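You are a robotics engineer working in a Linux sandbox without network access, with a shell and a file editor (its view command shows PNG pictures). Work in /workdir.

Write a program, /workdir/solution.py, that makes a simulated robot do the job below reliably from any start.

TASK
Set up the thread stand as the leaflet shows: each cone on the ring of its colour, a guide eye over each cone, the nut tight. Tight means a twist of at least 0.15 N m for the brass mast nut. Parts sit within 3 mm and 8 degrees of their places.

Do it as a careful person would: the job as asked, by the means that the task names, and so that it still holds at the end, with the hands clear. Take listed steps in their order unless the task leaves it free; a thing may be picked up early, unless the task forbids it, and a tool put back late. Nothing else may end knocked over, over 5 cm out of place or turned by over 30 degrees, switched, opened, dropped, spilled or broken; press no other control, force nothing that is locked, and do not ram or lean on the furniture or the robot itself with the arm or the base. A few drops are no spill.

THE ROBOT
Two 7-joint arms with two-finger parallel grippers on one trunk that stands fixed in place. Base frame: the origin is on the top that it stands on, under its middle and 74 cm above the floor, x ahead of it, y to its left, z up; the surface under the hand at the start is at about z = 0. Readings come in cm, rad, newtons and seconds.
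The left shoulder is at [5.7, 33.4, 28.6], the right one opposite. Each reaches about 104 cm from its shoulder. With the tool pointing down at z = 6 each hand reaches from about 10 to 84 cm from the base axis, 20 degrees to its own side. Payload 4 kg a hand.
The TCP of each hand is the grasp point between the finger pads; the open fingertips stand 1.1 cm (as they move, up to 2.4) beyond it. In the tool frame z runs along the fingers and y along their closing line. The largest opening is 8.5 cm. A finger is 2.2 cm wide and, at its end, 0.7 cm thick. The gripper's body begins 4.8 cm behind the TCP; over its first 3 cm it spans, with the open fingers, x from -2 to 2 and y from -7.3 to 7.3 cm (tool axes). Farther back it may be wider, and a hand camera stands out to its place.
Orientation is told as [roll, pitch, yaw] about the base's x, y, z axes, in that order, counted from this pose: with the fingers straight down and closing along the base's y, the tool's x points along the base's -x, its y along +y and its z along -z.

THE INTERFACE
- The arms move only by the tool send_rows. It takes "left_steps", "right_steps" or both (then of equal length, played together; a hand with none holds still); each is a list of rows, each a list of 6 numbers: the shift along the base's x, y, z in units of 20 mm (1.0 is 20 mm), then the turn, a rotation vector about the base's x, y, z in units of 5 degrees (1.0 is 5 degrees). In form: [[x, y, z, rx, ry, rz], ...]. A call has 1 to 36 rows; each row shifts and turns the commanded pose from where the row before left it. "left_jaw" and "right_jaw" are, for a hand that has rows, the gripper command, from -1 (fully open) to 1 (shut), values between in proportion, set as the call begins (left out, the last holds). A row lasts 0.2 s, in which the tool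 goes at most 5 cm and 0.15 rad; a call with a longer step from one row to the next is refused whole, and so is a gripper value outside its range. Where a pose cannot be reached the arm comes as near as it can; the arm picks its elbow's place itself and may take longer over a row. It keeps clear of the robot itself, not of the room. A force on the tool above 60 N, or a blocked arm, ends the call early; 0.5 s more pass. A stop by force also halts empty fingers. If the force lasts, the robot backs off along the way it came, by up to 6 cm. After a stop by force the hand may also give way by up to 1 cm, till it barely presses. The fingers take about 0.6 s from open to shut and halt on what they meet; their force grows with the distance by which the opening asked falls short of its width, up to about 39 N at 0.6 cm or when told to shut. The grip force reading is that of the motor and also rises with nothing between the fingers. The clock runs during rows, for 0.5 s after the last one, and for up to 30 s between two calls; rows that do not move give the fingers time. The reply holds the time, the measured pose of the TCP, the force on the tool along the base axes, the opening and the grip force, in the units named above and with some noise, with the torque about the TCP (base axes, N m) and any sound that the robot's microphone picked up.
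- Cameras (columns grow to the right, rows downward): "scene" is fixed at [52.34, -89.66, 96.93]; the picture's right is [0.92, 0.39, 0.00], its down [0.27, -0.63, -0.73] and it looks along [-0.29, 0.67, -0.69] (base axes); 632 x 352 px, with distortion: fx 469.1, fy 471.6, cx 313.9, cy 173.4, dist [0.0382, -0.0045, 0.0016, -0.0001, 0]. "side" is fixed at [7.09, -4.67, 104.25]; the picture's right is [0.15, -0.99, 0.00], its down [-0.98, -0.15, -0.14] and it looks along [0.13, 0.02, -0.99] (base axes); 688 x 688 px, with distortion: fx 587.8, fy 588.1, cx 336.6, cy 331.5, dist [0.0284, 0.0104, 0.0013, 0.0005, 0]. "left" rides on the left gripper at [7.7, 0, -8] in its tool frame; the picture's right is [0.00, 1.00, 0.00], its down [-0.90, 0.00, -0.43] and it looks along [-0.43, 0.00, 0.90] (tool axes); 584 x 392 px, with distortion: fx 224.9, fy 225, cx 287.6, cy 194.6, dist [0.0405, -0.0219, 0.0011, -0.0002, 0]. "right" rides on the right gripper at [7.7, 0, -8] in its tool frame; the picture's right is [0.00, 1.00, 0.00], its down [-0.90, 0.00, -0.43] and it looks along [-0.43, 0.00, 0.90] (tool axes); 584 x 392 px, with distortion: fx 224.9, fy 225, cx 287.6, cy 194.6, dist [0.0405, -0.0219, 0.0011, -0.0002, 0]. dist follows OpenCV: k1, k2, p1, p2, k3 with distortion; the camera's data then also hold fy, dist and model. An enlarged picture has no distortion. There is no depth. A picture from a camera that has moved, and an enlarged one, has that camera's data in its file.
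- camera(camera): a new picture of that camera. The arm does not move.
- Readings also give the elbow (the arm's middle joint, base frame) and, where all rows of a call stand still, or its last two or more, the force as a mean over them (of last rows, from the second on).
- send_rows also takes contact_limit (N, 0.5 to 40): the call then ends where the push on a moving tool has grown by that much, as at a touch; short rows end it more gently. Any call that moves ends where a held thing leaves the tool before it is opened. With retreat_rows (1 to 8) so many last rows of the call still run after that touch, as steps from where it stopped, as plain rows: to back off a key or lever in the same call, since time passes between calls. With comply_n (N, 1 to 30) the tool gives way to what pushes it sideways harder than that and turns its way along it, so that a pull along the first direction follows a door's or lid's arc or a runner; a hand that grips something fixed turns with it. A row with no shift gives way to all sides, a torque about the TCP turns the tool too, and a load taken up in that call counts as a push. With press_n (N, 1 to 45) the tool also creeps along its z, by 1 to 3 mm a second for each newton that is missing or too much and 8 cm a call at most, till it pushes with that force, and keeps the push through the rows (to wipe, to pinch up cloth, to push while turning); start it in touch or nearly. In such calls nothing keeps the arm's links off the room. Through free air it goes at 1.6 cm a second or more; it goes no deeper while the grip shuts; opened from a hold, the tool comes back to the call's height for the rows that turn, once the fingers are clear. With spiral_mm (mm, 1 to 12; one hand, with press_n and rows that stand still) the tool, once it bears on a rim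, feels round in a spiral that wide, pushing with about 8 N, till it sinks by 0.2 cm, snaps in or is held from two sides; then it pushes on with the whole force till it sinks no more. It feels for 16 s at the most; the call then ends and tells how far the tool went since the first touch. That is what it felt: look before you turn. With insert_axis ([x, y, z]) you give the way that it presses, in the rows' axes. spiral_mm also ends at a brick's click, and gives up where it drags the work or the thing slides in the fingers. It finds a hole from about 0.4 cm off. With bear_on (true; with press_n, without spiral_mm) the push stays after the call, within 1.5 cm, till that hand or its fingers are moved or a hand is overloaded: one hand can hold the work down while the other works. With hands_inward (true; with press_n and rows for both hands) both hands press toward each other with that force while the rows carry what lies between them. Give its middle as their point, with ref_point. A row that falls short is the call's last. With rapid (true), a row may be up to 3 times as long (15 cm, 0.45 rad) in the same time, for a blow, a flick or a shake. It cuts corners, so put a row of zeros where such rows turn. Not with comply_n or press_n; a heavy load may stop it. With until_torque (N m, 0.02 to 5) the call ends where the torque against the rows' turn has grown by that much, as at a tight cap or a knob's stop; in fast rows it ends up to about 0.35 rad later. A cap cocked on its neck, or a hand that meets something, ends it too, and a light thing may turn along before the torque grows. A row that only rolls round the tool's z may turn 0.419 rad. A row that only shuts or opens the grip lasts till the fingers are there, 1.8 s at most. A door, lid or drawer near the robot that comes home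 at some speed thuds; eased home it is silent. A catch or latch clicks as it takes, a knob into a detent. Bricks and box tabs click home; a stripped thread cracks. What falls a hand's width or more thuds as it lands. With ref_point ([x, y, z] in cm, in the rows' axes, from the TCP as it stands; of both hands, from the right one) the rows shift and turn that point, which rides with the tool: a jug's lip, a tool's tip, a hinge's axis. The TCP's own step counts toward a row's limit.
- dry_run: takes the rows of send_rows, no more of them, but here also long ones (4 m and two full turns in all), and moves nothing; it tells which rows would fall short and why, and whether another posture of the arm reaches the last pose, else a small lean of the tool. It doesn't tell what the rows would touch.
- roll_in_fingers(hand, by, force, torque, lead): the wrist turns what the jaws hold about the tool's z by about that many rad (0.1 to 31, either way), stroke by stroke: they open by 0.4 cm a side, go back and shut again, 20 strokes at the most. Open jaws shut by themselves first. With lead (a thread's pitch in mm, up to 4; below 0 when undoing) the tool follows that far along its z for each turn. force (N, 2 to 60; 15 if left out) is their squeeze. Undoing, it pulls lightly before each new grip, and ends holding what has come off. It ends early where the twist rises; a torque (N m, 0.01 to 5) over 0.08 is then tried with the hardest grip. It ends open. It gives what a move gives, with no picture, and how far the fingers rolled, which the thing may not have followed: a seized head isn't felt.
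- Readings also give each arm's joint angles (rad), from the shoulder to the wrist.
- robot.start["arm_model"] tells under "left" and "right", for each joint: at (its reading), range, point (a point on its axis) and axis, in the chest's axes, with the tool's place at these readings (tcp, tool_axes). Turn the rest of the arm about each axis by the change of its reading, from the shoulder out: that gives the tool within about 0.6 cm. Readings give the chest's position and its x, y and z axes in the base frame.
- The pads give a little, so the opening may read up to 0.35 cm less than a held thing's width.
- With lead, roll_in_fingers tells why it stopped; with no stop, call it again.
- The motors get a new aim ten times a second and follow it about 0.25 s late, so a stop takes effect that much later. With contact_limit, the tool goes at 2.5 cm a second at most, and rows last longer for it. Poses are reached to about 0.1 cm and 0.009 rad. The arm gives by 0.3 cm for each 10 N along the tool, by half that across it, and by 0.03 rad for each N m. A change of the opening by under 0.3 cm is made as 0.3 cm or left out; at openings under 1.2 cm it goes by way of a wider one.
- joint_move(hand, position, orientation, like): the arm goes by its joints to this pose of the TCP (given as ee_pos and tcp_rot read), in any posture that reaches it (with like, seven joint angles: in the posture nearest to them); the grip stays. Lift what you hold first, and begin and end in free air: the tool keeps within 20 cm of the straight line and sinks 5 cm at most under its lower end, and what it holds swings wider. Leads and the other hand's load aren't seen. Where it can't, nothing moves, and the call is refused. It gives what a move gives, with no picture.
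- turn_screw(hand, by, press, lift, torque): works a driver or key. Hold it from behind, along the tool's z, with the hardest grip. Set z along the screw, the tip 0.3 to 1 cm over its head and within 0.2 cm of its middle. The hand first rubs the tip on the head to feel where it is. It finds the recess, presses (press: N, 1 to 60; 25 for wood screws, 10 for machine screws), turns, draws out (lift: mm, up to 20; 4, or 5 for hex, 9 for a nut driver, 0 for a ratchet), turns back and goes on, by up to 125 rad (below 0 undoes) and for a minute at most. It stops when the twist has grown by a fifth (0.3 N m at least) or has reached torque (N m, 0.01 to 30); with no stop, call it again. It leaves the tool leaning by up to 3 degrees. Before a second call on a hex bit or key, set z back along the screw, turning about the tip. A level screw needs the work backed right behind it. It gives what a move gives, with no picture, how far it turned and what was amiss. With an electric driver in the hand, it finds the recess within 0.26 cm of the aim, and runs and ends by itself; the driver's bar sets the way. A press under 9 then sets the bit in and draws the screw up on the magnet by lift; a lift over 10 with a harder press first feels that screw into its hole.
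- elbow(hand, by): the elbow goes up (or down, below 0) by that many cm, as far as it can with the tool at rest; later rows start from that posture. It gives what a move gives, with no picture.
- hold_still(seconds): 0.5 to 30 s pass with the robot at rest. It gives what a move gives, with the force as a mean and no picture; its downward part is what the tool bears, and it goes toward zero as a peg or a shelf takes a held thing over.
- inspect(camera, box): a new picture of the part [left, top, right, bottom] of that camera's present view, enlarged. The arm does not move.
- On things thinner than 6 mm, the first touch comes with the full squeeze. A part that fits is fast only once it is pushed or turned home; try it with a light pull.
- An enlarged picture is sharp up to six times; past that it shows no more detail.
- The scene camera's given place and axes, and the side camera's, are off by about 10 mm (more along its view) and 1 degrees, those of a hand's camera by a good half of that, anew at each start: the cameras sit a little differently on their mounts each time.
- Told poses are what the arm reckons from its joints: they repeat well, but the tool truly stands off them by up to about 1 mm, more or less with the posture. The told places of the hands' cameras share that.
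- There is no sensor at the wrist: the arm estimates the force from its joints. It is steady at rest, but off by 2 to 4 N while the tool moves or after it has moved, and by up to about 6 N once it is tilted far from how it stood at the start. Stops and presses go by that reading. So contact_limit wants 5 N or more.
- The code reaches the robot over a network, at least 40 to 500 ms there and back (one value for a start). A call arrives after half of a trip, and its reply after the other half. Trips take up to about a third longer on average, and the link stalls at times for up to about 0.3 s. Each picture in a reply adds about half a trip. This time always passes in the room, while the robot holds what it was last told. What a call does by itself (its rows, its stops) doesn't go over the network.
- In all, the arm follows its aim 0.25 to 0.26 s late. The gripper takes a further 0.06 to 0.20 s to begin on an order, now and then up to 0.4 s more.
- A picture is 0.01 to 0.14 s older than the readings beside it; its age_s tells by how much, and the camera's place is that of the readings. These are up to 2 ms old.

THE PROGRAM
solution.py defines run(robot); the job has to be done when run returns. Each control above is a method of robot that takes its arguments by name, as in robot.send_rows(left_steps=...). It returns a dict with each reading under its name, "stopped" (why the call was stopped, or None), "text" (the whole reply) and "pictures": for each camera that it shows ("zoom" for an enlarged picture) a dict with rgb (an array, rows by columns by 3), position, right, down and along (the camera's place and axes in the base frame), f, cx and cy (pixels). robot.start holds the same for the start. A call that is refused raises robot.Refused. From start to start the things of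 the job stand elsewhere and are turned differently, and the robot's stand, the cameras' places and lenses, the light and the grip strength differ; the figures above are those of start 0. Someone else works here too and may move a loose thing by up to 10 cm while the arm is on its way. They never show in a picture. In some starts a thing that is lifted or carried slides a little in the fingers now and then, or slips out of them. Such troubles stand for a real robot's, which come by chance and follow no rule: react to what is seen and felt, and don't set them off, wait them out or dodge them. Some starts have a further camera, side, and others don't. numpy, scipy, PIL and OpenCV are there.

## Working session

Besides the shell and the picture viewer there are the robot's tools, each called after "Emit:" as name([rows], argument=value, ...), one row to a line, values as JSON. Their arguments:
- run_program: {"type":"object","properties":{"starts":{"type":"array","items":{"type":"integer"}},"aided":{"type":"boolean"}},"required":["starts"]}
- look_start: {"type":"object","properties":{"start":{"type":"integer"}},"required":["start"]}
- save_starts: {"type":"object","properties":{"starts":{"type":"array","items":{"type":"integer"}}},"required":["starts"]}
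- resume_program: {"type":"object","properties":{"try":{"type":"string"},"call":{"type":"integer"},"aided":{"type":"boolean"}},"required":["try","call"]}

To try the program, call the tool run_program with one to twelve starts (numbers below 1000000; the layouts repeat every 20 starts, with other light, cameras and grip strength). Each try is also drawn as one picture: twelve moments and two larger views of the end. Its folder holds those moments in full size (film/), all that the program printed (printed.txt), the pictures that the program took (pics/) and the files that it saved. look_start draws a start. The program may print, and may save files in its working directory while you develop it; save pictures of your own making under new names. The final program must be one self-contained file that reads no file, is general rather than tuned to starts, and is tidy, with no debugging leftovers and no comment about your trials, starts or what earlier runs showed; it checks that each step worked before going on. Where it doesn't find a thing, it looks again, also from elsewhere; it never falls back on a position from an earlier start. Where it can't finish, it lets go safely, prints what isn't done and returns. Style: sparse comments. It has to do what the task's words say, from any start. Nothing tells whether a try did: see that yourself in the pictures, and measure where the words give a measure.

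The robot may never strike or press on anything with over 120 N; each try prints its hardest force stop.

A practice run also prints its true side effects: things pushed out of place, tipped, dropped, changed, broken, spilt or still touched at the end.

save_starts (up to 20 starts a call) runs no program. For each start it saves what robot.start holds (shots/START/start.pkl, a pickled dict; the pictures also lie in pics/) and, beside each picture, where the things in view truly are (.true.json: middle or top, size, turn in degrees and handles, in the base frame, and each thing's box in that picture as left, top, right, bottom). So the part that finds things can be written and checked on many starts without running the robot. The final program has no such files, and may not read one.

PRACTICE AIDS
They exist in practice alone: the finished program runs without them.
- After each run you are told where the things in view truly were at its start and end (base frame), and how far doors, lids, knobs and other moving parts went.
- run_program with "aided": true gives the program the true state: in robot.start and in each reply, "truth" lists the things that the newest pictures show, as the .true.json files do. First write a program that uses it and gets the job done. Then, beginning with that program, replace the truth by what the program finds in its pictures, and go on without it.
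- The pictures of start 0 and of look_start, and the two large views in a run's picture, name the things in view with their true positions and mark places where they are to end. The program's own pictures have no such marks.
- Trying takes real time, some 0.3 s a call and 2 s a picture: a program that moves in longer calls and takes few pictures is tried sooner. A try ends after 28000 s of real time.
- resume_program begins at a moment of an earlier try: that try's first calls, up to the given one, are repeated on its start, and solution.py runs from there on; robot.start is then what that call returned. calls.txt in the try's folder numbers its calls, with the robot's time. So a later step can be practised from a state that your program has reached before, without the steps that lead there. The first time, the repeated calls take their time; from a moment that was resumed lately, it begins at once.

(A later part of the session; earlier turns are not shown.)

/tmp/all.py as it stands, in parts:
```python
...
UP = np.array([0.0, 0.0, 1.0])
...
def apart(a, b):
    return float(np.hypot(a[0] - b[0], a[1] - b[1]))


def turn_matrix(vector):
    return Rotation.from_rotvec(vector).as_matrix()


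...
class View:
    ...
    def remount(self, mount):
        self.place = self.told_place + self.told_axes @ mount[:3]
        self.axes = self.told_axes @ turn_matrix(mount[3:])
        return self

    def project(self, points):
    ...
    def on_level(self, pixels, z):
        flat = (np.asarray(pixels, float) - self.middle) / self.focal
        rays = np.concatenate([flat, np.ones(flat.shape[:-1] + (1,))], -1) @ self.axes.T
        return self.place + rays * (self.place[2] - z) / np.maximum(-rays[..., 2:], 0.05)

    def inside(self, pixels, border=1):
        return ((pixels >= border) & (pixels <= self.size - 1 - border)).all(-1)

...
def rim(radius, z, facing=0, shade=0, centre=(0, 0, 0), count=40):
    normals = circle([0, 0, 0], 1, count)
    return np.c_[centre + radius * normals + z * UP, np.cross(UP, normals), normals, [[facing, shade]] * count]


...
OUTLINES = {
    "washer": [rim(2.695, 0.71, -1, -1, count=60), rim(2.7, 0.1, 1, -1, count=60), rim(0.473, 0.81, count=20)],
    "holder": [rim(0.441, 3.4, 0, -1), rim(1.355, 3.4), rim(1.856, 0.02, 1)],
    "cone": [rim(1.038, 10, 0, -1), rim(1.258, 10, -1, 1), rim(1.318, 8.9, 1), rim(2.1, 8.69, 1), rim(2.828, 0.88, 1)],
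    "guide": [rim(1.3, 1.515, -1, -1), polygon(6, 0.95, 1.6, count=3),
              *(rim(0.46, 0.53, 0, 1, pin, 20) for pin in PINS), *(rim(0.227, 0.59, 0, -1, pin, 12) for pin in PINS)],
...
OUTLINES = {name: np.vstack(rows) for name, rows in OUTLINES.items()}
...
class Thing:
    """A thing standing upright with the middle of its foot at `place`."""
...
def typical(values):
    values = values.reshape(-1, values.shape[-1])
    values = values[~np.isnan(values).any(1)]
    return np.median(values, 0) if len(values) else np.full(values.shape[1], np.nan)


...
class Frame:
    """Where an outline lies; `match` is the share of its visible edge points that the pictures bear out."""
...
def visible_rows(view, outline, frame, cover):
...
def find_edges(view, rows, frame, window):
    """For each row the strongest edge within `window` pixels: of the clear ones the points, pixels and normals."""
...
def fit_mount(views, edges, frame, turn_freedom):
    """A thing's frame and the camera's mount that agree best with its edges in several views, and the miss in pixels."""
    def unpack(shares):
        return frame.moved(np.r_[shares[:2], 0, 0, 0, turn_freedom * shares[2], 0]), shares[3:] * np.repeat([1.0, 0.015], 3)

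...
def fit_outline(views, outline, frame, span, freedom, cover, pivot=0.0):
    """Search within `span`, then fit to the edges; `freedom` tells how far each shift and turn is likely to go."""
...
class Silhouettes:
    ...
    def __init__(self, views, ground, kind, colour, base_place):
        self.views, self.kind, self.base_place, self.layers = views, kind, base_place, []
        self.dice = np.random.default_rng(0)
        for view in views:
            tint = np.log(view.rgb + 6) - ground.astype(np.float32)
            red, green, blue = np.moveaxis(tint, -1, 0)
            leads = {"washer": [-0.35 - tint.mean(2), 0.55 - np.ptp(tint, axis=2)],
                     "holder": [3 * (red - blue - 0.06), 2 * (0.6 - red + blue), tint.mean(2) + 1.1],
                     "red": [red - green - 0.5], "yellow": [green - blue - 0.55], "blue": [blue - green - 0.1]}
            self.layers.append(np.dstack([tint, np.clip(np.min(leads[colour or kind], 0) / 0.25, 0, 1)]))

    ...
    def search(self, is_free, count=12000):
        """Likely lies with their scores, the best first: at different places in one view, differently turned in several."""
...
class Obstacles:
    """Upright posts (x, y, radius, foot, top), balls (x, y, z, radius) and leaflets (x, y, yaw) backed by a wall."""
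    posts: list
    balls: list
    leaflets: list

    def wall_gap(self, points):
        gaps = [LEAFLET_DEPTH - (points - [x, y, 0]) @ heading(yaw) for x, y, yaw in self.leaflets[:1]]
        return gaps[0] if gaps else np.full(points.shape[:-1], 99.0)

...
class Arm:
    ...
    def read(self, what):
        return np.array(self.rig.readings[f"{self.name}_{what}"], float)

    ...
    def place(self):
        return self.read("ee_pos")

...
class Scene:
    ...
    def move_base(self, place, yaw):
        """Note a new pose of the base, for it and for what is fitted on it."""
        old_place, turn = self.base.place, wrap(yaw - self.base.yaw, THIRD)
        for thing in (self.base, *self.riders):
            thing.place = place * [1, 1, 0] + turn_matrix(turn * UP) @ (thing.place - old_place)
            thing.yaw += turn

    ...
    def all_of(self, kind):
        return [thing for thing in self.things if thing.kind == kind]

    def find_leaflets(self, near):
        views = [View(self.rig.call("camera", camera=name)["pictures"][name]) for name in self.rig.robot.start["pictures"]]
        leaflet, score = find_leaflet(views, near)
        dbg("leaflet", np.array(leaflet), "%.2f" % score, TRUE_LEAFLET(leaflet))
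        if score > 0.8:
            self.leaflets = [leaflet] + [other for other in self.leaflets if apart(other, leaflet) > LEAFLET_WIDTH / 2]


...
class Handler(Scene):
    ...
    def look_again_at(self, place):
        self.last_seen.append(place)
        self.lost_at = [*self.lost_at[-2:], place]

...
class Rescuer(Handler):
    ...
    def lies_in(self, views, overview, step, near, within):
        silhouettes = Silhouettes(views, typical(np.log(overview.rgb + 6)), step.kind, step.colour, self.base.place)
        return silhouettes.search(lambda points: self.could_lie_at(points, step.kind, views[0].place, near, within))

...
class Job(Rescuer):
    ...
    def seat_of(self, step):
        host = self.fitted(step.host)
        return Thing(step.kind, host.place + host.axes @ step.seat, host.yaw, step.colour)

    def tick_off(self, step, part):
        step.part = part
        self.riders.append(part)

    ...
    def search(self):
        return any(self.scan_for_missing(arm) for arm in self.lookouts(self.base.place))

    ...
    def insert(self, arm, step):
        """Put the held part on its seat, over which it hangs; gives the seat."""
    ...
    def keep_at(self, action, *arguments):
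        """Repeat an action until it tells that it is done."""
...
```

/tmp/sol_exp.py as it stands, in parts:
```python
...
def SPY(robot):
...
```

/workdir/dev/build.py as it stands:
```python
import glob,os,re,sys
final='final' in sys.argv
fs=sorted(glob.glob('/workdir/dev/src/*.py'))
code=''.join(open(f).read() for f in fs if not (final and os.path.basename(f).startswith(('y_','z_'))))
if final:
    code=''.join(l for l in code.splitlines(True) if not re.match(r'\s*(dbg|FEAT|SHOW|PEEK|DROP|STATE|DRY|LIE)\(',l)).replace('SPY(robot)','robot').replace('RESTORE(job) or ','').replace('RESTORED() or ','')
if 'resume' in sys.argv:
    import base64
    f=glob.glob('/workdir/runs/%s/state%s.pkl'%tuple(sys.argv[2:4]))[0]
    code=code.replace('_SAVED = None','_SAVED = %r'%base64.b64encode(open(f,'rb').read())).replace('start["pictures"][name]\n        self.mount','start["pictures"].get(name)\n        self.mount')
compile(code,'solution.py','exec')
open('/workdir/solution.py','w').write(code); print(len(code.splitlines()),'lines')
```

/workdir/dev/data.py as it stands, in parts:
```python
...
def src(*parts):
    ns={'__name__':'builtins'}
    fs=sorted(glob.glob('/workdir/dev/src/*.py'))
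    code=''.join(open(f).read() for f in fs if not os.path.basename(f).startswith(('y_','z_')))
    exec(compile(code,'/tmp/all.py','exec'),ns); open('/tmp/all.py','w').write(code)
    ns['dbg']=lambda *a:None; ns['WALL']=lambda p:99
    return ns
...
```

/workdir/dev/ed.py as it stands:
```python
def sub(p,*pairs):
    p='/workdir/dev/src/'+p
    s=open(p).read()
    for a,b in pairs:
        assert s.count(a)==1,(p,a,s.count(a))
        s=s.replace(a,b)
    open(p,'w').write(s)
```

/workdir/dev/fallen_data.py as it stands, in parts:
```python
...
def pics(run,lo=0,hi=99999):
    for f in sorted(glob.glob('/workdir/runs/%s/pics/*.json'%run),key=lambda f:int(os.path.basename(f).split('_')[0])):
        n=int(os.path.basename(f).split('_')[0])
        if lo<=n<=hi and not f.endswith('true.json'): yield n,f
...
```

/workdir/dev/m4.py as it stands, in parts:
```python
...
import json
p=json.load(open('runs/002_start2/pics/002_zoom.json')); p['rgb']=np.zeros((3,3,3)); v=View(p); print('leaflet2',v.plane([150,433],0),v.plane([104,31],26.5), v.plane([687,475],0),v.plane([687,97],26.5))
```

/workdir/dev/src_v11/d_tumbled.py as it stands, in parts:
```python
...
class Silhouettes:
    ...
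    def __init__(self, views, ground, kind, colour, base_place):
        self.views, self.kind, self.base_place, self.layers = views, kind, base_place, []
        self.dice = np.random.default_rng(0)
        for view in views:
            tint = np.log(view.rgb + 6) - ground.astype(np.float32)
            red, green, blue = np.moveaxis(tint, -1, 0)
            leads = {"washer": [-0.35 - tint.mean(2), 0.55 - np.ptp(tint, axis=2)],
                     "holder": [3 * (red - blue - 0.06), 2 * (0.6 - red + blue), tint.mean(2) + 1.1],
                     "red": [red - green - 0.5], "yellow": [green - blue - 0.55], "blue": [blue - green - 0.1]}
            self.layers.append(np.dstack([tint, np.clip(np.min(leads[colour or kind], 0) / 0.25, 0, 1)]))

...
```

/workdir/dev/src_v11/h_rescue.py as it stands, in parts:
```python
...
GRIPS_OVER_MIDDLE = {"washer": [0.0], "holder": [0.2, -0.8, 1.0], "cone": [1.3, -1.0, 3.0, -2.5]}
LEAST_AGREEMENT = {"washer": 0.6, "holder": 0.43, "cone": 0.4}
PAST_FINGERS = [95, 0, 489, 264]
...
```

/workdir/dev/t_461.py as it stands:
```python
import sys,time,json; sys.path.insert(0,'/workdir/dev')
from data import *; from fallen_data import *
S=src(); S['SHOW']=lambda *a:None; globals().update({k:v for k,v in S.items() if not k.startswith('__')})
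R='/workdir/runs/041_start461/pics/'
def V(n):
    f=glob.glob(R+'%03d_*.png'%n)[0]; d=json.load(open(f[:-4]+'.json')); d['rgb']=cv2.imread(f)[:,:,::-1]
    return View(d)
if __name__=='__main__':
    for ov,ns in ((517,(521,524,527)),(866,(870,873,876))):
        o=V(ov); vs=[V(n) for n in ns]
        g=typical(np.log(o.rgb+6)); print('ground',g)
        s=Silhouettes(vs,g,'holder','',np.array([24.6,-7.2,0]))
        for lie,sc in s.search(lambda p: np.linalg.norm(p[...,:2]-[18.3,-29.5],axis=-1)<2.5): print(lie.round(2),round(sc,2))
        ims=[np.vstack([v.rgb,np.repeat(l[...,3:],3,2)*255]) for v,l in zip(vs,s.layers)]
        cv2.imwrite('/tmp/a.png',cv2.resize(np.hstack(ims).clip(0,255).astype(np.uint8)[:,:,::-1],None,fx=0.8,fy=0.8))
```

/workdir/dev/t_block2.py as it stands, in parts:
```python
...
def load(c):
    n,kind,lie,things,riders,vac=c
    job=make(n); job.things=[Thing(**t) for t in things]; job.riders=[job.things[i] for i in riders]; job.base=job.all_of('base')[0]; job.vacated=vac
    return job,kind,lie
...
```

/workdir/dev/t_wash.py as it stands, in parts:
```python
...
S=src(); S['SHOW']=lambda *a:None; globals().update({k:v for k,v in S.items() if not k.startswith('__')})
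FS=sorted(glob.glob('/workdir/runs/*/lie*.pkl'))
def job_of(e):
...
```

```bash
cd /workdir; cat > dev/t_hcol.py <<'E'
import sys,time,json; sys.path.insert(0,'/workdir/dev')
from data import *; from fallen_data import *
from multiprocessing import Pool
import t_461
OLD='3 * (red - blue - 0.06)'
VAR=[OLD,'3 * (red - blue - 0.06 + 0.3 * np.clip(tint.mean(2) - 0.15, 0, 0.4))','3 * (red - blue - 0.06 + 0.2 * np.clip(tint.mean(2) - 0.15, 0, 0.4))']
def load_src(rule):
    fs=sorted(glob.glob('/workdir/dev/src_v11/*.py'))
    code=''.join(open(f).read() for f in fs if not os.path.basename(f).startswith(('y_','z_')))
    assert OLD in code
    ns={'__name__':'builtins'}; exec(code.replace(OLD,rule),ns); ns['dbg']=ns['SHOW']=lambda *a:None; return ns
SS=[load_src(r) for r in VAR]
E=[]
for f in sorted(glob.glob('/workdir/runs/*/lie*.pkl')):
    e=pickle.load(open(f,'rb'))
    if e['kind']=='holder' and len(e['near'])>1 and e['true']: e['name']=f.split('/')[-2][9:]+' '+f[-7:-4]; E.append(e)
def pk(v): return dict({k:x for k,x in vars(v).items() if k!='rgb'},png=cv2.imencode('.png',v.rgb.round().astype(np.uint8))[1])
things=[dict(kind='base',place=np.array([24.6,-7.2,0]),yaw=0),dict(kind='holder',place=np.array([18.9,-33.7,0])),dict(kind='holder',place=np.array([30,-7.4,2.2]))]
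ray=lambda v:v.on_level(v.size/2,2)
ovs=[n for n,f in pics('041_start461',250,1500) if f.endswith(('right.json','left.json'))]
zs=[n for n,f in pics('041_start461',250,1520) if f.endswith('zoom.json')]
for ov in ovs:
    ns=[n for n in zs if n>ov][:3]
    if ns[-1]-ov>14: continue
    vs=[t_461.V(n) for n in ns]
    if np.linalg.norm(ray(vs[0])-ray(vs[2]))>3 or vs[0].place[2]>32: continue
    E.append(dict(name='461 %d'%ov,kind='holder',colour='',place=np.mean([ray(v) for v in vs],0),full=pk(t_461.V(ov)),near=[pk(v) for v in vs],things=things,leaflets=[],true=dict(centre=np.array([19.15,-30.25,1.7]),tilt=180)))
def one(i):
    e=E[i]; out=[]
    for S in SS:
        job=S['Rescuer'].__new__(S['Rescuer']); job.things=[S['Thing'](**t) for t in e['things']]; job.leaflets=e['leaflets']; job.base=job.all_of('base')[0]
        found=job.lies_in([unpack(S,w) for w in e['near']],unpack(S,e['full']),S['Step']('holder','',None,0),[e['place']],3)
        lie,sc=found[0] if found else (np.r_[e['place'],0,0,1],0)
        out.append((sc,np.linalg.norm(lie[:3]-e['true']['centre']),np.degrees(np.arccos(lie[5]))))
    return np.linalg.norm((e['place']-e['true']['centre'])[:2])<3,e['name'],e['true']['tilt'],e['place'],out
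if __name__=='__main__':
    R=Pool(2).map(one,range(len(E)))
    pickle.dump(R,open('/tmp/hcol.pkl','wb'))
    f=lambda r:'%s t%d %s '%(r[1],r[2],r[3].round())+' '.join('(s%.2f e%.1f t%.0f)'%o for o in r[4])
    for r in R:
        if r[0]: print('T',f(r))
    F=[r for r in R if not r[0]]; print(len(F))
    for r in sorted(F,key=lambda r:-r[4][1][0])[:16]: print('F',f(r))
E
time OMP_NUM_THREADS=1 timeout 570 python3 dev/t_hcol.py
```

```text
real	9m30.020s
user	0m6.072s
sys	0m0.673s
```

```bash
cd /workdir; pkill -f t_hcol; sed -i 's/^import t_461/cv2.setNumThreads(0)\nimport t_461/' dev/t_hcol.py; time OMP_NUM_THREADS=1 OPENBLAS_NUM_THREADS=1 timeout 1500 python3 dev/t_hcol.py
```

```text
Still running in the background as job /tmp/bash_jobs.1000/7201f0c540e6 (pid 16381).
```

```bash
top -b -n1 | head -12
```

```text
top - 21:14:07 up 15:41,  0 users,  load average: 2.03, 2.11, 1.78
Tasks: 86 total, 3 running, 83 sleep, 0 d-sleep, 0 stopped, 0 zombie
%Cpu(s): 95.2 us,  2.4 sy,  0.0 ni,  0.0 id,  0.0 wa,  0.0 hi,  0.0 si,  2.4 st 
MiB Mem :   3984.7 total,   3049.8 free,    795.2 used,    435.7 buff/cache     
MiB Swap:      0.0 total,      0.0 free,      0.0 used.   3189.5 avail Mem 

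  PID USER      PR  NI    VIRT    RES    SHR S  %CPU  %MEM     TIME+ COMMAND
16387 agent     20   0  639172 290204  19380 R  91.9   7.1   9:24.93 python3.13
16388 agent     20   0  640064 291092  19380 R  91.9   7.1   9:23.47 python3.13
  429 root      20   0   20708  15028   5544 S   4.8   0.4   6:13.72 python3.13
15746 root      20   0       0      0      0 I   4.8   0.0   0:37.46 kdamond.0
    1 root      10 -10   68164  15036   9956 S   0.0   0.4   6:05.18 process_a+
```

```bash
cat /tmp/bash_jobs.1000/7201f0c540e6/stdout /tmp/bash_jobs.1000/7201f0c540e6/stderr
```

```text
T 340 049 t97 [  7. -24.   3.] (s0.78 e0.1 t95) (s0.78 e0.2 t97) (s0.78 e0.1 t96)
T 340 053 t97 [  7. -24.   2.] (s0.77 e0.1 t98) (s0.77 e0.2 t98) (s0.77 e0.2 t98)
T 340 057 t97 [  7. -24.   2.] (s0.77 e0.1 t95) (s0.77 e0.1 t95) (s0.77 e0.1 t95)
T 340 061 t97 [  7. -24.   2.] (s0.77 e0.1 t96) (s0.77 e0.1 t96) (s0.77 e0.1 t96)
T 341 057 t97 [  8. -18.   2.] (s0.55 e0.5 t81) (s0.59 e0.4 t80) (s0.59 e0.4 t81)
T 341 081 t97 [  8. -18.   2.] (s0.70 e0.2 t98) (s0.70 e0.2 t97) (s0.70 e0.2 t97)
T 341 087 t97 [  8. -17.   2.] (s0.69 e0.2 t97) (s0.72 e0.2 t98) (s0.71 e0.2 t98)
T 342 095 t0 [31.  2.  2.] (s0.49 e0.2 t2) (s0.63 e0.1 t3) (s0.63 e0.1 t4)
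T 342 120 t0 [32.  2.  2.] (s0.58 e0.3 t4) (s0.58 e0.3 t3) (s0.58 e0.3 t3)
T 342 140 t0 [31.  1.  3.] (s0.58 e0.3 t3) (s0.63 e0.2 t2) (s0.63 e0.2 t2)
T 342 162 t0 [32.  2.  2.] (s0.57 e0.2 t4) (s0.57 e0.2 t4) (s0.57 e0.2 t4)
T 343 058 t97 [18. -9.  3.] (s0.77 e0.3 t96) (s0.77 e0.3 t96) (s0.77 e0.3 t95)
T 343 089 t97 [27. 12.  3.] (s0.57 e0.3 t98) (s0.57 e0.3 t98) (s0.57 e0.3 t98)
T 343 095 t97 [34. -8.  2.] (s0.71 e0.3 t94) (s0.71 e0.3 t94) (s0.71 e0.3 t95)
T 344 056 t97 [  9. -24.   3.] (s0.73 e0.1 t97) (s0.73 e0.1 t96) (s0.73 e0.1 t97)
T 344 062 t97 [  9. -24.   2.] (s0.73 e0.1 t95) (s0.73 e0.1 t95) (s0.73 e0.1 t96)
T 344 068 t97 [  9. -24.   3.] (s0.72 e0.2 t98) (s0.72 e0.3 t98) (s0.72 e0.2 t99)
T 344 074 t97 [  9. -24.   2.] (s0.73 e0.2 t98) (s0.73 e0.2 t99) (s0.73 e0.2 t97)
T 345 050 t97 [ 4. -6.  2.] (s0.72 e0.1 t98) (s0.75 e0.1 t97) (s0.75 e0.1 t97)
T 345 054 t97 [ 4. -6.  3.] (s0.73 e0.1 t98) (s0.76 e0.1 t98) (s0.76 e0.1 t98)
T 345 058 t97 [ 4. -6.  2.] (s0.73 e0.1 t98) (s0.75 e0.1 t98) (s0.75 e0.1 t98)
T 345 062 t97 [ 3. -6.  2.] (s0.73 e0.2 t98) (s0.75 e0.1 t97) (s0.75 e0.1 t97)
T 346 047 t97 [ 8. 24.  3.] (s0.74 e0.1 t98) (s0.74 e0.1 t100) (s0.74 e0.1 t100)
T 346 054 t97 [ 6. 23.  2.] (s0.76 e0.1 t97) (s0.76 e0.2 t96) (s0.76 e0.2 t96)
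T 346 060 t97 [10. 65.  3.] (s0.77 e0.2 t97) (s0.77 e0.2 t97) (s0.77 e0.2 t97)
T 346 081 t0 [24. 44.  3.] (s0.53 e0.1 t3) (s0.53 e0.2 t3) (s0.53 e0.1 t3)
T 346 111 t97 [43. 32.  4.] (s0.74 e0.2 t95) (s0.74 e0.2 t95) (s0.74 e0.2 t95)
T 346 118 t97 [40. 56.  2.] (s0.71 e0.1 t98) (s0.71 e0.1 t98) (s0.71 e0.1 t98)
T 347 093 t97 [ 10. -25.   2.] (s0.73 e0.2 t98) (s0.73 e0.2 t98) (s0.72 e0.2 t98)
T 347 097 t97 [ 10. -24.   4.] (s0.74 e0.2 t98) (s0.74 e0.2 t98) (s0.74 e0.2 t99)
T 347 101 t97 [ 10. -24.   4.] (s0.73 e0.3 t98) (s0.73 e0.3 t98) (s0.73 e0.3 t98)
T 347 105 t97 [ 10. -24.   4.] (s0.73 e0.2 t99) (s0.72 e0.2 t99) (s0.72 e0.3 t99)
T 348 048 t180 [  5. -23.   3.] (s0.85 e0.2 t179) (s0.85 e0.2 t179) (s0.85 e0.2 t179)
T 348 054 t97 [  9. -13.   3.] (s0.73 e0.2 t96) (s0.73 e0.2 t98) (s0.73 e0.2 t96)
T 348 074 t97 [40.  4.  3.] (s0.75 e0.2 t97) (s0.75 e0.2 t97) (s0.75 e0.2 t97)
T 348 127 t97 [ 25. -21.   3.] (s0.75 e0.1 t96) (s0.75 e0.1 t96) (s0.75 e0.2 t96)
T 348 133 t97 [36. 11.  2.] (s0.70 e0.2 t99) (s0.71 e0.2 t100) (s0.71 e0.3 t95)
T 349 050 t97 [ 16. -20.   3.] (s0.73 e0.1 t97) (s0.73 e0.1 t97) (s0.73 e0.2 t97)
T 349 056 t97 [ 14. -17.   2.] (s0.68 e0.1 t98) (s0.73 e0.1 t100) (s0.73 e0.1 t100)
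T 349 076 t0 [33. -2.  4.] (s0.64 e0.1 t2) (s0.64 e0.1 t1) (s0.64 e0.1 t1)
T 380 063 t180 [14.  8.  2.] (s0.79 e0.2 t177) (s0.79 e0.2 t177) (s0.79 e0.2 t177)
T 380 069 t97 [  7. -12.   3.] (s0.76 e0.1 t98) (s0.77 e0.2 t97) (s0.76 e0.2 t96)
T 461 517 t180 [ 18. -31.   2.] (s0.27 e0.5 t94) (s0.47 e0.9 t23) (s0.47 e0.9 t22)
T 461 866 t180 [ 19. -30.   2.] (s0.24 e0.5 t93) (s0.48 e0.9 t25) (s0.38 e0.4 t97)
140
F 341 051 t0 [ 14. -27.   4.] (s0.85 e8.4 t179) (s0.85 e8.4 t179) (s0.85 e8.4 t179)
F 461 391 t180 [27. -5.  2.] (s0.70 e27.8 t5) (s0.72 e27.8 t6) (s0.71 e27.8 t5)
F 461 378 t180 [32. -4.  2.] (s0.68 e27.8 t6) (s0.71 e27.8 t7) (s0.71 e27.7 t6)
F 461 808 t180 [29. -5.  2.] (s0.70 e27.9 t6) (s0.71 e27.9 t5) (s0.71 e27.9 t6)
F 461 1325 t180 [28. -5.  2.] (s0.68 e27.8 t6) (s0.70 e27.8 t6) (s0.71 e27.8 t6)
F 461 774 t180 [33. -5.  2.] (s0.66 e27.8 t5) (s0.69 e27.9 t5) (s0.69 e27.8 t6)
F 461 1245 t180 [22. -6.  2.] (s0.63 e26.2 t6) (s0.68 e26.2 t5) (s0.68 e26.2 t4)
F 461 1063 t180 [30. -3.  2.] (s0.63 e27.5 t1) (s0.67 e27.5 t1) (s0.67 e27.4 t2)
F 461 689 t180 [ 53. -21.   2.] (s0.46 e36.6 t94) (s0.49 e36.4 t91) (s0.49 e36.5 t90)
F 461 1392 t180 [ 54. -22.   2.] (s0.42 e36.8 t80) (s0.46 e36.6 t95) (s0.45 e36.6 t94)
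F 341 062 t0 [ 28. -61.   2.] (s0.33 e29.7 t99) (s0.43 e28.4 t93) (s0.42 e28.4 t93)
F 342 164 t0 [ 29. -49.   3.] (s0.35 e36.1 t90) (s0.39 e36.5 t93) (s0.38 e36.5 t93)
F 342 110 t0 [ 26. -48.   5.] (s0.32 e36.1 t111) (s0.39 e36.6 t97) (s0.38 e36.6 t98)
F 341 060 t0 [23. -4.  5.] (s0.35 e17.0 t5) (s0.38 e17.0 t5) (s0.38 e17.0 t5)
F 346 117 t97 [27. 48.  6.] (s0.35 e17.8 t5) (s0.37 e17.8 t3) (s0.36 e17.8 t4)
F 342 154 t0 [27.  2.  5.] (s0.34 e1.6 t113) (s0.37 e2.6 t96) (s0.32 e4.0 t4)

real	15m7.072s
user	24m52.947s
sys	2m59.677s
```

```bash
cd /workdir; cat > dev/t_up.py <<'E'
import sys,time,json; sys.path.insert(0,'/workdir/dev')
from data import *; from fallen_data import *
cv2.setNumThreads(0)
import t_461, t_hcol
from multiprocessing import Pool
S=t_461.S; globals().update({k:v for k,v in S.items() if not k.startswith('__')})
NONE=Obstacles([],[],[])
# mount of the right camera in 461 from its pictures of the base
vs,es=[],[]
for n,f in pics('041_start461',1,60):
    if not f.endswith('zoom.json'): continue
    v=t_461.V(n)
    if not(30<v.place[2]<38) or v.focal[0]<250: continue
    fr=fit_outline([v],OUTLINES['base'],Frame(np.array([24.6,-7.2,0]),turn_matrix(np.radians(178+90)*UP)),[1.5,1.5,0.6,0,0,0.05],[1,1,1.5,.02,.02,.1],NONE)
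    if fr.match>0.6 and len(vs)<4 and apart(v.on_level(v.size/2,1),[24.6,-7.2])<3:
        print(n,v.place,fr.place,fr.match); vs.append(v); es.append(find_edges(v,visible_rows(v,OUTLINES['base'],fr,NONE),fr,3)); last=fr
frame,mount,spread=fit_mount(vs,es,Frame(last.place*[1,1,0],turn_matrix(last.yaw*UP)),0.1); print(frame.place,mount,spread)
UPT=np.vstack([rim(0.5,3.4,0,-1,count=20),rim(1.856,3.38,0,1,count=60)])
def one(i):
    e=t_hcol.E[i]; views=[unpack(S,w) for w in e['near']]
    if e['name'] in('461 517','461 866'): views=[v.remount(mount) for v in views]
    fr=fit_outline(views,UPT,Frame(e['place']*[1,1,0]+UP,np.eye(3)),[2,2,1.2,0,0,0],[1,1,1,0,0,0],NONE)
    s=''
    if e['name'] in('461 517','461 866'):
        for SS in t_hcol.SS[:2]:
            sil=SS['Silhouettes'](views,typical(np.log(unpack(S,e['full']).rgb+6)),'holder','',np.array([24.6,-7.2,0]))
            s+=str([(l.round(1).tolist(),round(sc,2)) for l,sc in sil.search(lambda p: np.linalg.norm(p[...,:2]-[18.3,-29.5],axis=-1)<2.5)[:2]])
    return fr.match,'%s t%d place %s true %s '%(e['name'],e['true']['tilt'],fr.place,np.array(e['true']['centre']))+s
R=Pool(2).map(one,range(len(t_hcol.E)))
for m,s in sorted(R)[::-1][:14]: print('%.2f'%m,s)
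E
time OMP_NUM_THREADS=1 OPENBLAS_NUM_THREADS=1 timeout 560 python3 dev/t_up.py
```

```text
14 [10.23  0.54 35.94] [24.32 -6.8   0.11] 0.9812834224598931
17 [39.35 -7.25 32.  ] [24.98 -6.83  0.09] 0.973404255319149
21 [30.67  0.31 34.01] [24.76 -7.64  0.2 ] 0.9892761394101877
22 [30.68  0.32 34.  ] [24.75 -7.63  0.2 ] 0.9892761394101877
[24.52 -7.21  0.  ] [-0.03  0.2   0.35 -0.01  0.   -0.01] 0.16849226613710003
0.85 380 063 t180 place [13.86  7.76  0.07] true [13.8  7.7  1.7] 
0.77 348 048 t180 place [  4.72 -22.35  -0.03] true [  4.6 -22.2   1.7] 
0.77 461 866 t180 place [ 18.78 -30.01   0.06] true [ 19.15 -30.25   1.7 ] [([18.9, -30.1, 2.0, -0.0, -0.0, -1.0], np.float64(0.38)), ([18.9, -30.1, 1.8, 0.0, -0.0, -1.0], np.float64(0.37))][([18.9, -30.0, 1.9, 0.0, -0.0, -1.0], np.float64(0.84)), ([18.9, -30.0, 1.8, 0.0, 0.0, -1.0], np.float64(0.83))]
0.75 461 517 t180 place [ 18.71 -30.06   0.13] true [ 19.15 -30.25   1.7 ] [([18.8, -30.2, 1.9, -0.0, -0.0, -1.0], np.float64(0.45)), ([18.8, -30.2, 2.0, -0.0, -0.0, -1.0], np.float64(0.45))][([18.8, -30.2, 2.0, 0.0, -0.0, -1.0], np.float64(0.83)), ([18.8, -30.1, 1.9, 0.0, -0.0, -1.0], np.float64(0.83))]
0.74 341 051 t0 place [ 13.39 -27.33   0.18] true [ 18.9 -33.7   1.7] 
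0.33 341 059 t97 place [ 25.5  -12.32   2.44] true [  8.  -17.5   1.8] 
0.32 341 058 t97 place [21.2  -4.04  2.23] true [  8.  -17.5   1.8] 
0.31 346 053 t0 place [22.97 46.8   2.46] true [18.7 20.7  1.7] 
0.31 342 145 t0 place [27.06 11.11  2.49] true [31.   1.9  3.1] 
0.31 349 075 t0 place [ 30.   -11.39   2.19] true [33.1 -2.1  3.1] 
0.31 346 079 t0 place [24.29 37.92  2.58] true [23.4 44.7  3.1] 
0.31 343 100 t97 place [22.72 10.79  2.15] true [33.9 -8.4  1.8] 
0.31 342 154 t0 place [26.97  1.78  2.49] true [31.   1.9  3.1] 
0.30 343 099 t97 place [19.83  1.67  2.45] true [33.9 -8.4  1.8] 
real	0m57.307s
user	1m29.333s
sys	0m9.831s
```

```bash
cd /workdir; cat > dev/t_hov.py <<'E'
import sys,time,json; sys.path.insert(0,'/workdir/dev')
from data import *; from fallen_data import *
cv2.setNumThreads(0)
import t_461, t_hcol
from multiprocessing import Pool
SS=t_hcol.SS[:2]
C=[]
seen=set()
for e in t_hcol.E:
    if e['name'].startswith('461'): continue
    if np.linalg.norm((e['place']-e['true']['centre'])[:2])<3 and e['true']['tilt']>50:
        key=(e['name'][:3],tuple(np.round(np.array(e['true']['centre'])/3)))
        if key not in seen: seen.add(key); C.append(e)
things=[dict(kind='base',place=np.array([24.6,-7.2,0]),yaw=0),dict(kind='holder',place=np.array([18.9,-33.7,0])),dict(kind='holder',place=np.array([27.4,-2.6,2.2]))]
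for n,f in pics('041_start461',240,620):
    d=json.load(open(f))
    if 'zoom' in f and 325<d['f']<340 and d['position'][2]>30:
        C.append(dict(name='461 %d'%n,full=t_hcol.pk(t_461.V(n)),things=things,leaflets=[(54.1,-7,0.0)],true=dict(centre=np.array([18.8,-30.1,1.7]),tilt=180),place=np.array([20,-22.,0])))
def one(i):
    e=C[i]; out=[]
    for S in SS:
        job=S['Rescuer'].__new__(S['Rescuer']); job.things=[S['Thing'](**t) for t in e['things']]; job.leaflets=e['leaflets']; job.base=job.all_of('base')[0]
        v=unpack(S,e['full']); c=np.array(e['true']['centre'])
        found=job.lies_in([v],v,S['Step']('holder','',None,0),[e['place']],35)
        out.append(' '.join(('*' if np.linalg.norm(np.cross(c-v.place,S['unit'](l[:3]-v.place)))<1.5 else '')+'%.2f'%s for l,s in found[:4]))
    return '%s t%d in=%d | '%(e['name'],e['true']['tilt'],v.inside(v.project(c)))+' | '.join(out)
for r in Pool(2).map(one,range(len(C))): print(r)
E
time OMP_NUM_THREADS=1 OPENBLAS_NUM_THREADS=1 timeout 560 python3 dev/t_hov.py
```

```text
340 049 t97 in=1 | *0.80 *0.80 0.52 0.51 | *0.80 *0.79 0.58 0.52
341 057 t97 in=1 | *0.69 *0.66 0.66 0.39 | *0.80 *0.80 0.74 0.50
341 087 t97 in=1 | *0.76 0.56 0.54 0.53 | *0.79 *0.77 0.69 0.68
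343 058 t97 in=1 | *0.77 *0.76 0.66 0.63 | *0.80 *0.80 0.77 0.69
343 089 t97 in=1 | 0.64 0.63 0.59 *0.56 | 0.71 0.71 0.66 *0.56
343 095 t97 in=1 | *0.75 *0.75 0.58 | 0.77 0.76 *0.75 0.67
344 056 t97 in=1 | *0.80 *0.80 0.65 0.65 | *0.80 *0.80 0.76 0.72
345 050 t97 in=1 | 0.66 0.65 0.62 0.56 | *0.72 0.67 0.67 0.67
346 047 t97 in=1 | *0.75 0.71 0.69 0.52 | *0.76 0.73 0.73 0.52
346 060 t97 in=1 | *0.82 *0.82 0.79 0.78 | *0.82 *0.82 0.79 0.46
346 111 t97 in=1 | *0.79 0.76 0.76 0.61 | *0.79 *0.78 0.76 0.76
346 118 t97 in=1 | *0.66 0.66 *0.65 0.64 | 0.79 0.74 *0.74 0.64
347 093 t97 in=1 | *0.78 *0.75 0.52 0.48 | *0.78 *0.75 0.53 0.48
348 048 t180 in=1 | *0.86 *0.86 0.72 0.48 | *0.86 *0.86 0.66 0.48
348 054 t97 in=1 | *0.82 *0.78 0.52 0.49 | *0.82 0.79 0.58 0.54
348 074 t97 in=1 | *0.82 0.70 0.64 0.57 | *0.83 0.80 0.62 0.59
348 127 t97 in=1 | *0.82 *0.82 0.73 0.73 | *0.82 *0.79 0.68 0.67
348 133 t97 in=1 | *0.79 0.73 0.71 0.52 | *0.79 *0.79 0.73 0.55
349 050 t97 in=1 | *0.77 *0.72 0.62 0.59 | *0.77 *0.72 0.66 0.65
349 056 t97 in=1 | *0.66 *0.66 0.45 0.36 | *0.77 0.75 0.69 0.69
380 063 t180 in=1 | *0.83 *0.83 0.70 0.53 | *0.83 *0.83 0.75 0.65
380 069 t97 in=1 | *0.77 *0.76 0.68 0.65 | *0.77 *0.77 0.72 0.71
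461 249 t180 in=1 | 0.38 0.35 0.33 | *0.87 0.52 0.50 0.46
461 278 t180 in=1 | 0.77 0.56 0.51 0.43 | *0.86 *0.86 0.82 0.82
461 326 t180 in=1 | 0.81 0.80 0.78 0.53 | *0.86 *0.86 0.78 0.78
461 352 t180 in=0 | 0.57 0.56 0.42 0.42 | 0.74 0.74 0.51 0.45
461 375 t180 in=0 | 0.62 0.62 0.60 0.50 | 0.73 0.72 0.52 0.49
461 412 t180 in=0 | 0.58 0.54 0.54 0.53 | 0.59 0.58 0.55 0.55
461 464 t180 in=1 | 0.76 0.75 0.60 0.46 | 0.87 *0.78 *0.78 0.61
461 501 t180 in=1 | 0.49 0.49 0.48 0.48 | *0.75 0.72 0.57 0.53
461 549 t180 in=0 | 0.54 0.53 | 0.53 0.53
461 574 t180 in=1 | 0.57 *0.51 0.42 0.42 | *0.80 *0.79 0.59 0.42
461 598 t180 in=0 |  | 
461 608 t180 in=1 | 0.62 0.61 0.60 0.59 | 0.77 0.77 0.75 0.55
461 617 t180 in=0 | 0.38 0.35 0.34 0.32 | 0.36 0.36 0.34 0.34
real	0m51.498s
user	1m18.332s
sys	0m8.912s
```

```bash
cd /workdir/dev; python3 - <<'E'
from ed import sub
sub('d_tumbled.py',('''            red, green, blue = np.moveaxis(tint, -1, 0)
''','''            red, green, blue = np.moveaxis(tint, -1, 0)
            # Wood looks nearly white where the light falls full on it.
            warmth = red - blue + 0.3 * np.clip(tint.mean(2) - 0.15, 0, 0.4)
'''),('3 * (red - blue - 0.06)','3 * (warmth - 0.06)'))
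sub('h_rescue.py',('"holder": 0.43','"holder": 0.5'))
E
cat > z_exp_461.py <<'E'


def run(robot):
    spy = SPY(robot)
    type(spy).start = dict(robot.start, pictures={n: robot.camera(camera=n)["pictures"][n] for n in ("scene", "left", "right", "side")})
    job = Job(spy)
    job.move_base(np.array([24.6, -7.2, 0]), np.radians(28)); job.base_in_doubt = False
    for step in job.steps[:6]:
        seat = job.seat_of(step)
        if step.kind == "washer" or apart(seat.place, [27.3, -2.6]) < 3:
            job.things.append(seat); job.tick_off(step, seat)
    job.things.append(Thing("holder", np.array([18.9, -33.7, 0])))
    job.find_leaflets(job.base.place)
    job.keep_at(job.get_ready)
    job.look_again_at(np.array([21.0, -21.0, 5]))
    for step in job.steps[:6]:
        if not step.part:
            job.keep_at(job.fit_part, step)
    job.keep_at(job.clear_hands)
E
cp z_exp_461.py src/; python3 build.py; rm src/z_exp_461.py; sed -n 200,211p ../runs/041_start461/calls.txt
```

```text
2171 lines
200 283.0 s send_rows
201 283.2 s inspect
202 285.5 s send_rows
203 287.3 s send_rows
204 289.1 s send_rows
205 290.6 s send_rows
206 292.2 s send_rows
207 293.2 s dry_run
208 300.0 s send_rows
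209 300.2 s dry_run
210 304.2 s send_rows
211 304.4 s inspect
```

Emit:
resume_program(try="041_start461", call=210)

```text
start 461: the program ran to its end; ended at 660 s after 348 calls; force stops 0; side effects: none; picture: runs/042_start461/film.png
truly, at the start (base frame, cm): thread stand base middle [24.6, -7.2, 2.7], turned 178.0 degrees; felt washer middle [30.4, 33.2, 0.4], turned 25.0 degrees; cone holder middle [29.8, 9.7, 1.7], turned 60.0 degrees; felt washer middle [20.8, 14.0, 0.4], turned 162.0 degrees; cone holder middle [18.9, -33.7, 1.7], turned -75.0 degrees; felt washer middle [50.8, 23.0, 0.4], turned -42.0 degrees; cone holder middle [26.9, -28.7, 1.7], turned -154.0 degrees; blue thread cone middle [39.8, 20.4, 5.0], turned -73.0 degrees; red thread cone middle [47.2, -16.1, 5.0], turned -124.0 degrees; yellow thread cone middle [46.2, 4.3, 5.0], turned 50.0 degrees; stand mast middle [39.3, -5.4, 10.1], turned -93.0 degrees; thread guide middle [38.2, -29.9, 0.8], turned -65.0 degrees; brass mast nut middle [15.2, 6.5, 0.7], turned 64.0 degrees; green thread cone middle [48.0, -27.0, 5.0], turned 90.0 degrees; mast block middle [39.3, -5.4, 1.8], turned -93.0 degrees; leaflet middle [63.8, -7.1, 13.3], turned -91.0 degrees
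truly, at the end (base frame, cm): thread stand base middle [24.6, -7.2, 2.7], turned 178.0 degrees; felt washer middle [24.4, -12.7, 1.8], turned 69.0 degrees; cone holder middle [29.3, -4.7, 3.9], turned 36.0 degrees; felt washer middle [20.0, -4.4, 1.8], turned 174.0 degrees; cone holder middle [24.4, -12.6, 3.9], turned -65.0 degrees; felt washer middle [29.4, -4.7, 1.8], turned -65.0 degrees; cone holder middle [20.1, -4.4, 3.9], turned -41.0 degrees; blue thread cone middle [39.8, 20.4, 5.0], turned -73.0 degrees; red thread cone middle [47.2, -16.1, 5.0], turned -124.0 degrees; yellow thread cone middle [46.2, 4.3, 5.0], turned 50.0 degrees; stand mast middle [39.3, -5.4, 10.1], turned -93.0 degrees; thread guide middle [38.2, -29.9, 0.8], turned -65.0 degrees; brass mast nut middle [15.2, 6.5, 0.7], turned 64.0 degrees; chest section middle [27.8, -59.5, 1.2], turned -79.0 degrees; form plate middle [26.5, -72.5, 1.3], turned -84.0 degrees; hip section middle [37.8, -59.5, 1.2], turned -102.0 degrees
Trying again: the holder had fallen.
Trying again: the holder had fallen.
```

```bash
cd /workdir; grep -E "STEP|TROUBLE|LIE|candidate|righting|gripped|inserted" runs/042_start461/dbg.txt | cut -c1-150
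```

```text
STEP holder 450.9 c179 real 341
  candidate [18.38,-30.31,2.56,0.03,0.43,0.9] 0.85
  LIE holder [18.83,-29.99,1.83] tilt 178 az 20 score 0.83 views 3 #30 c207
  righting right [19.14,-28.98,3.13] [252.85,-35.,48.29] 6
  gripped 3.64 43.2
  peek gripped #31 c219 []
TROUBLE the holder had fallen
STEP holder 518.5 c226 real 393
  candidate [25.07,-21.43,2.98,-0.42,0.9,-0.11] 0.80
  LIE holder [25.12,-21.7,2.03] tilt 96 az 116 score 0.70 views 3 #35 c251
  righting right [24.68,-20.78,3.17] [295.81,-35.,61.17] 4
  gripped 3.64 42.5
  peek gripped #36 c261 []
TROUBLE the holder had fallen
STEP holder 566.3 c268 real 433
  gripped 3.56 36.6
  inserted: short 0.06 F [0.1,1.1,0.9]
STEP holder 619.6 c318 real 483
  gripped 3.48 37.3
  inserted: short -0.01 F [0.,3.1,6.7]
```

View /workdir/runs/042_start461/film.png

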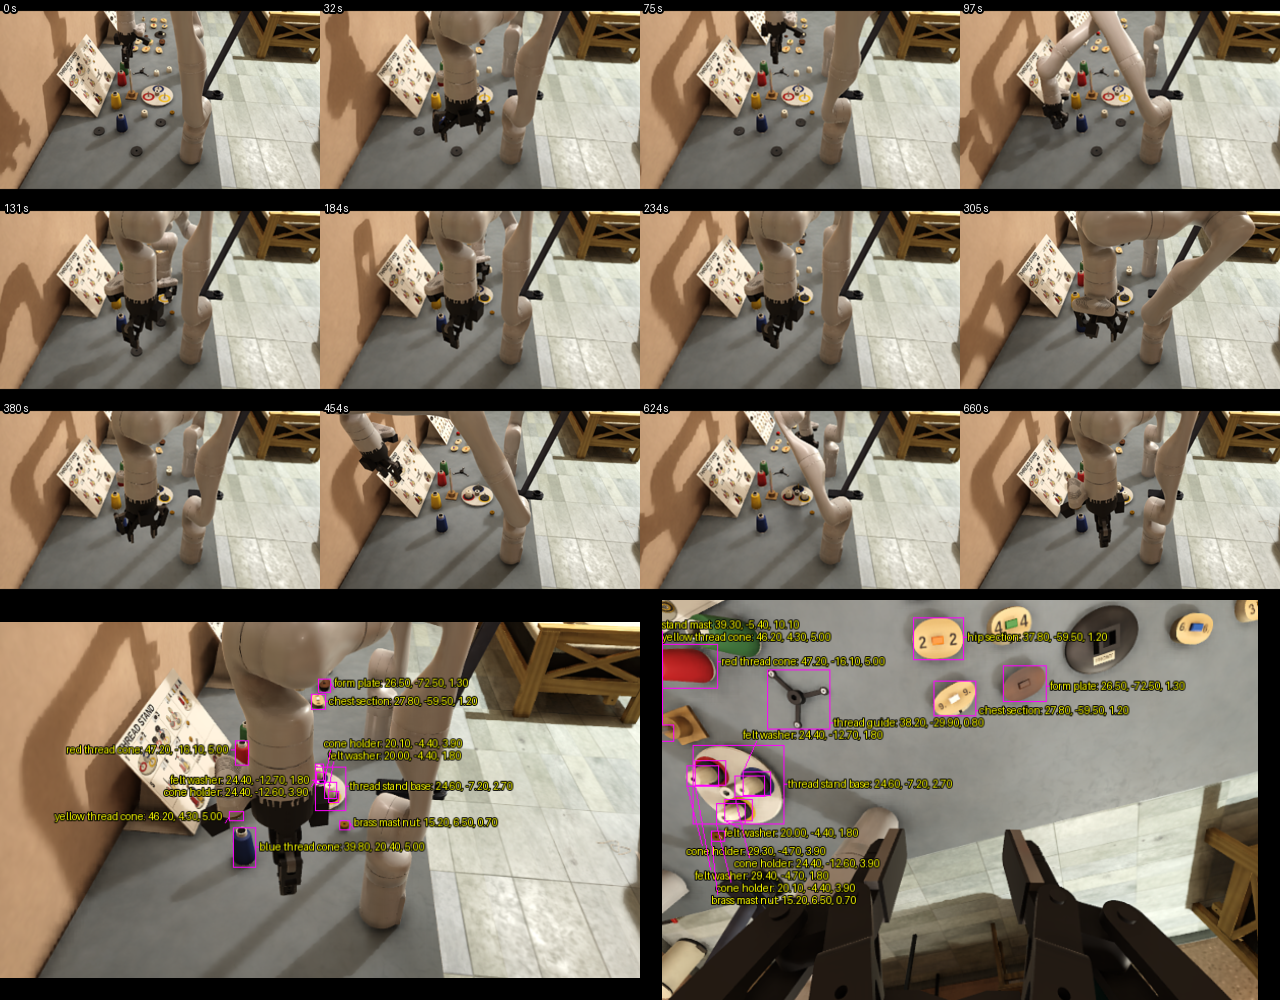

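```bash
cd /workdir; ls dev/src; cp -r dev/src dev/src_v12; python3 dev/build.py final; md5sum solution.py; grep -cE "dbg|SPY|PEEK|STATE\(|RESTORE|DROP|LIE\(|SHOW|FEAT|DRY|pickle|truth" solution.py
```

```text
a_head.py
b_view.py
c_parts.py
d_find.py
d_fit.py
d_tumbled.py
e_room.py
f_arm.py
g_scene.py
h_job.py
h_rescue.py
i_job.py
y_dbg.py
2009 lines
635e6e42ff36c92c0100a1d7e8bf15f0  solution.py
0
```

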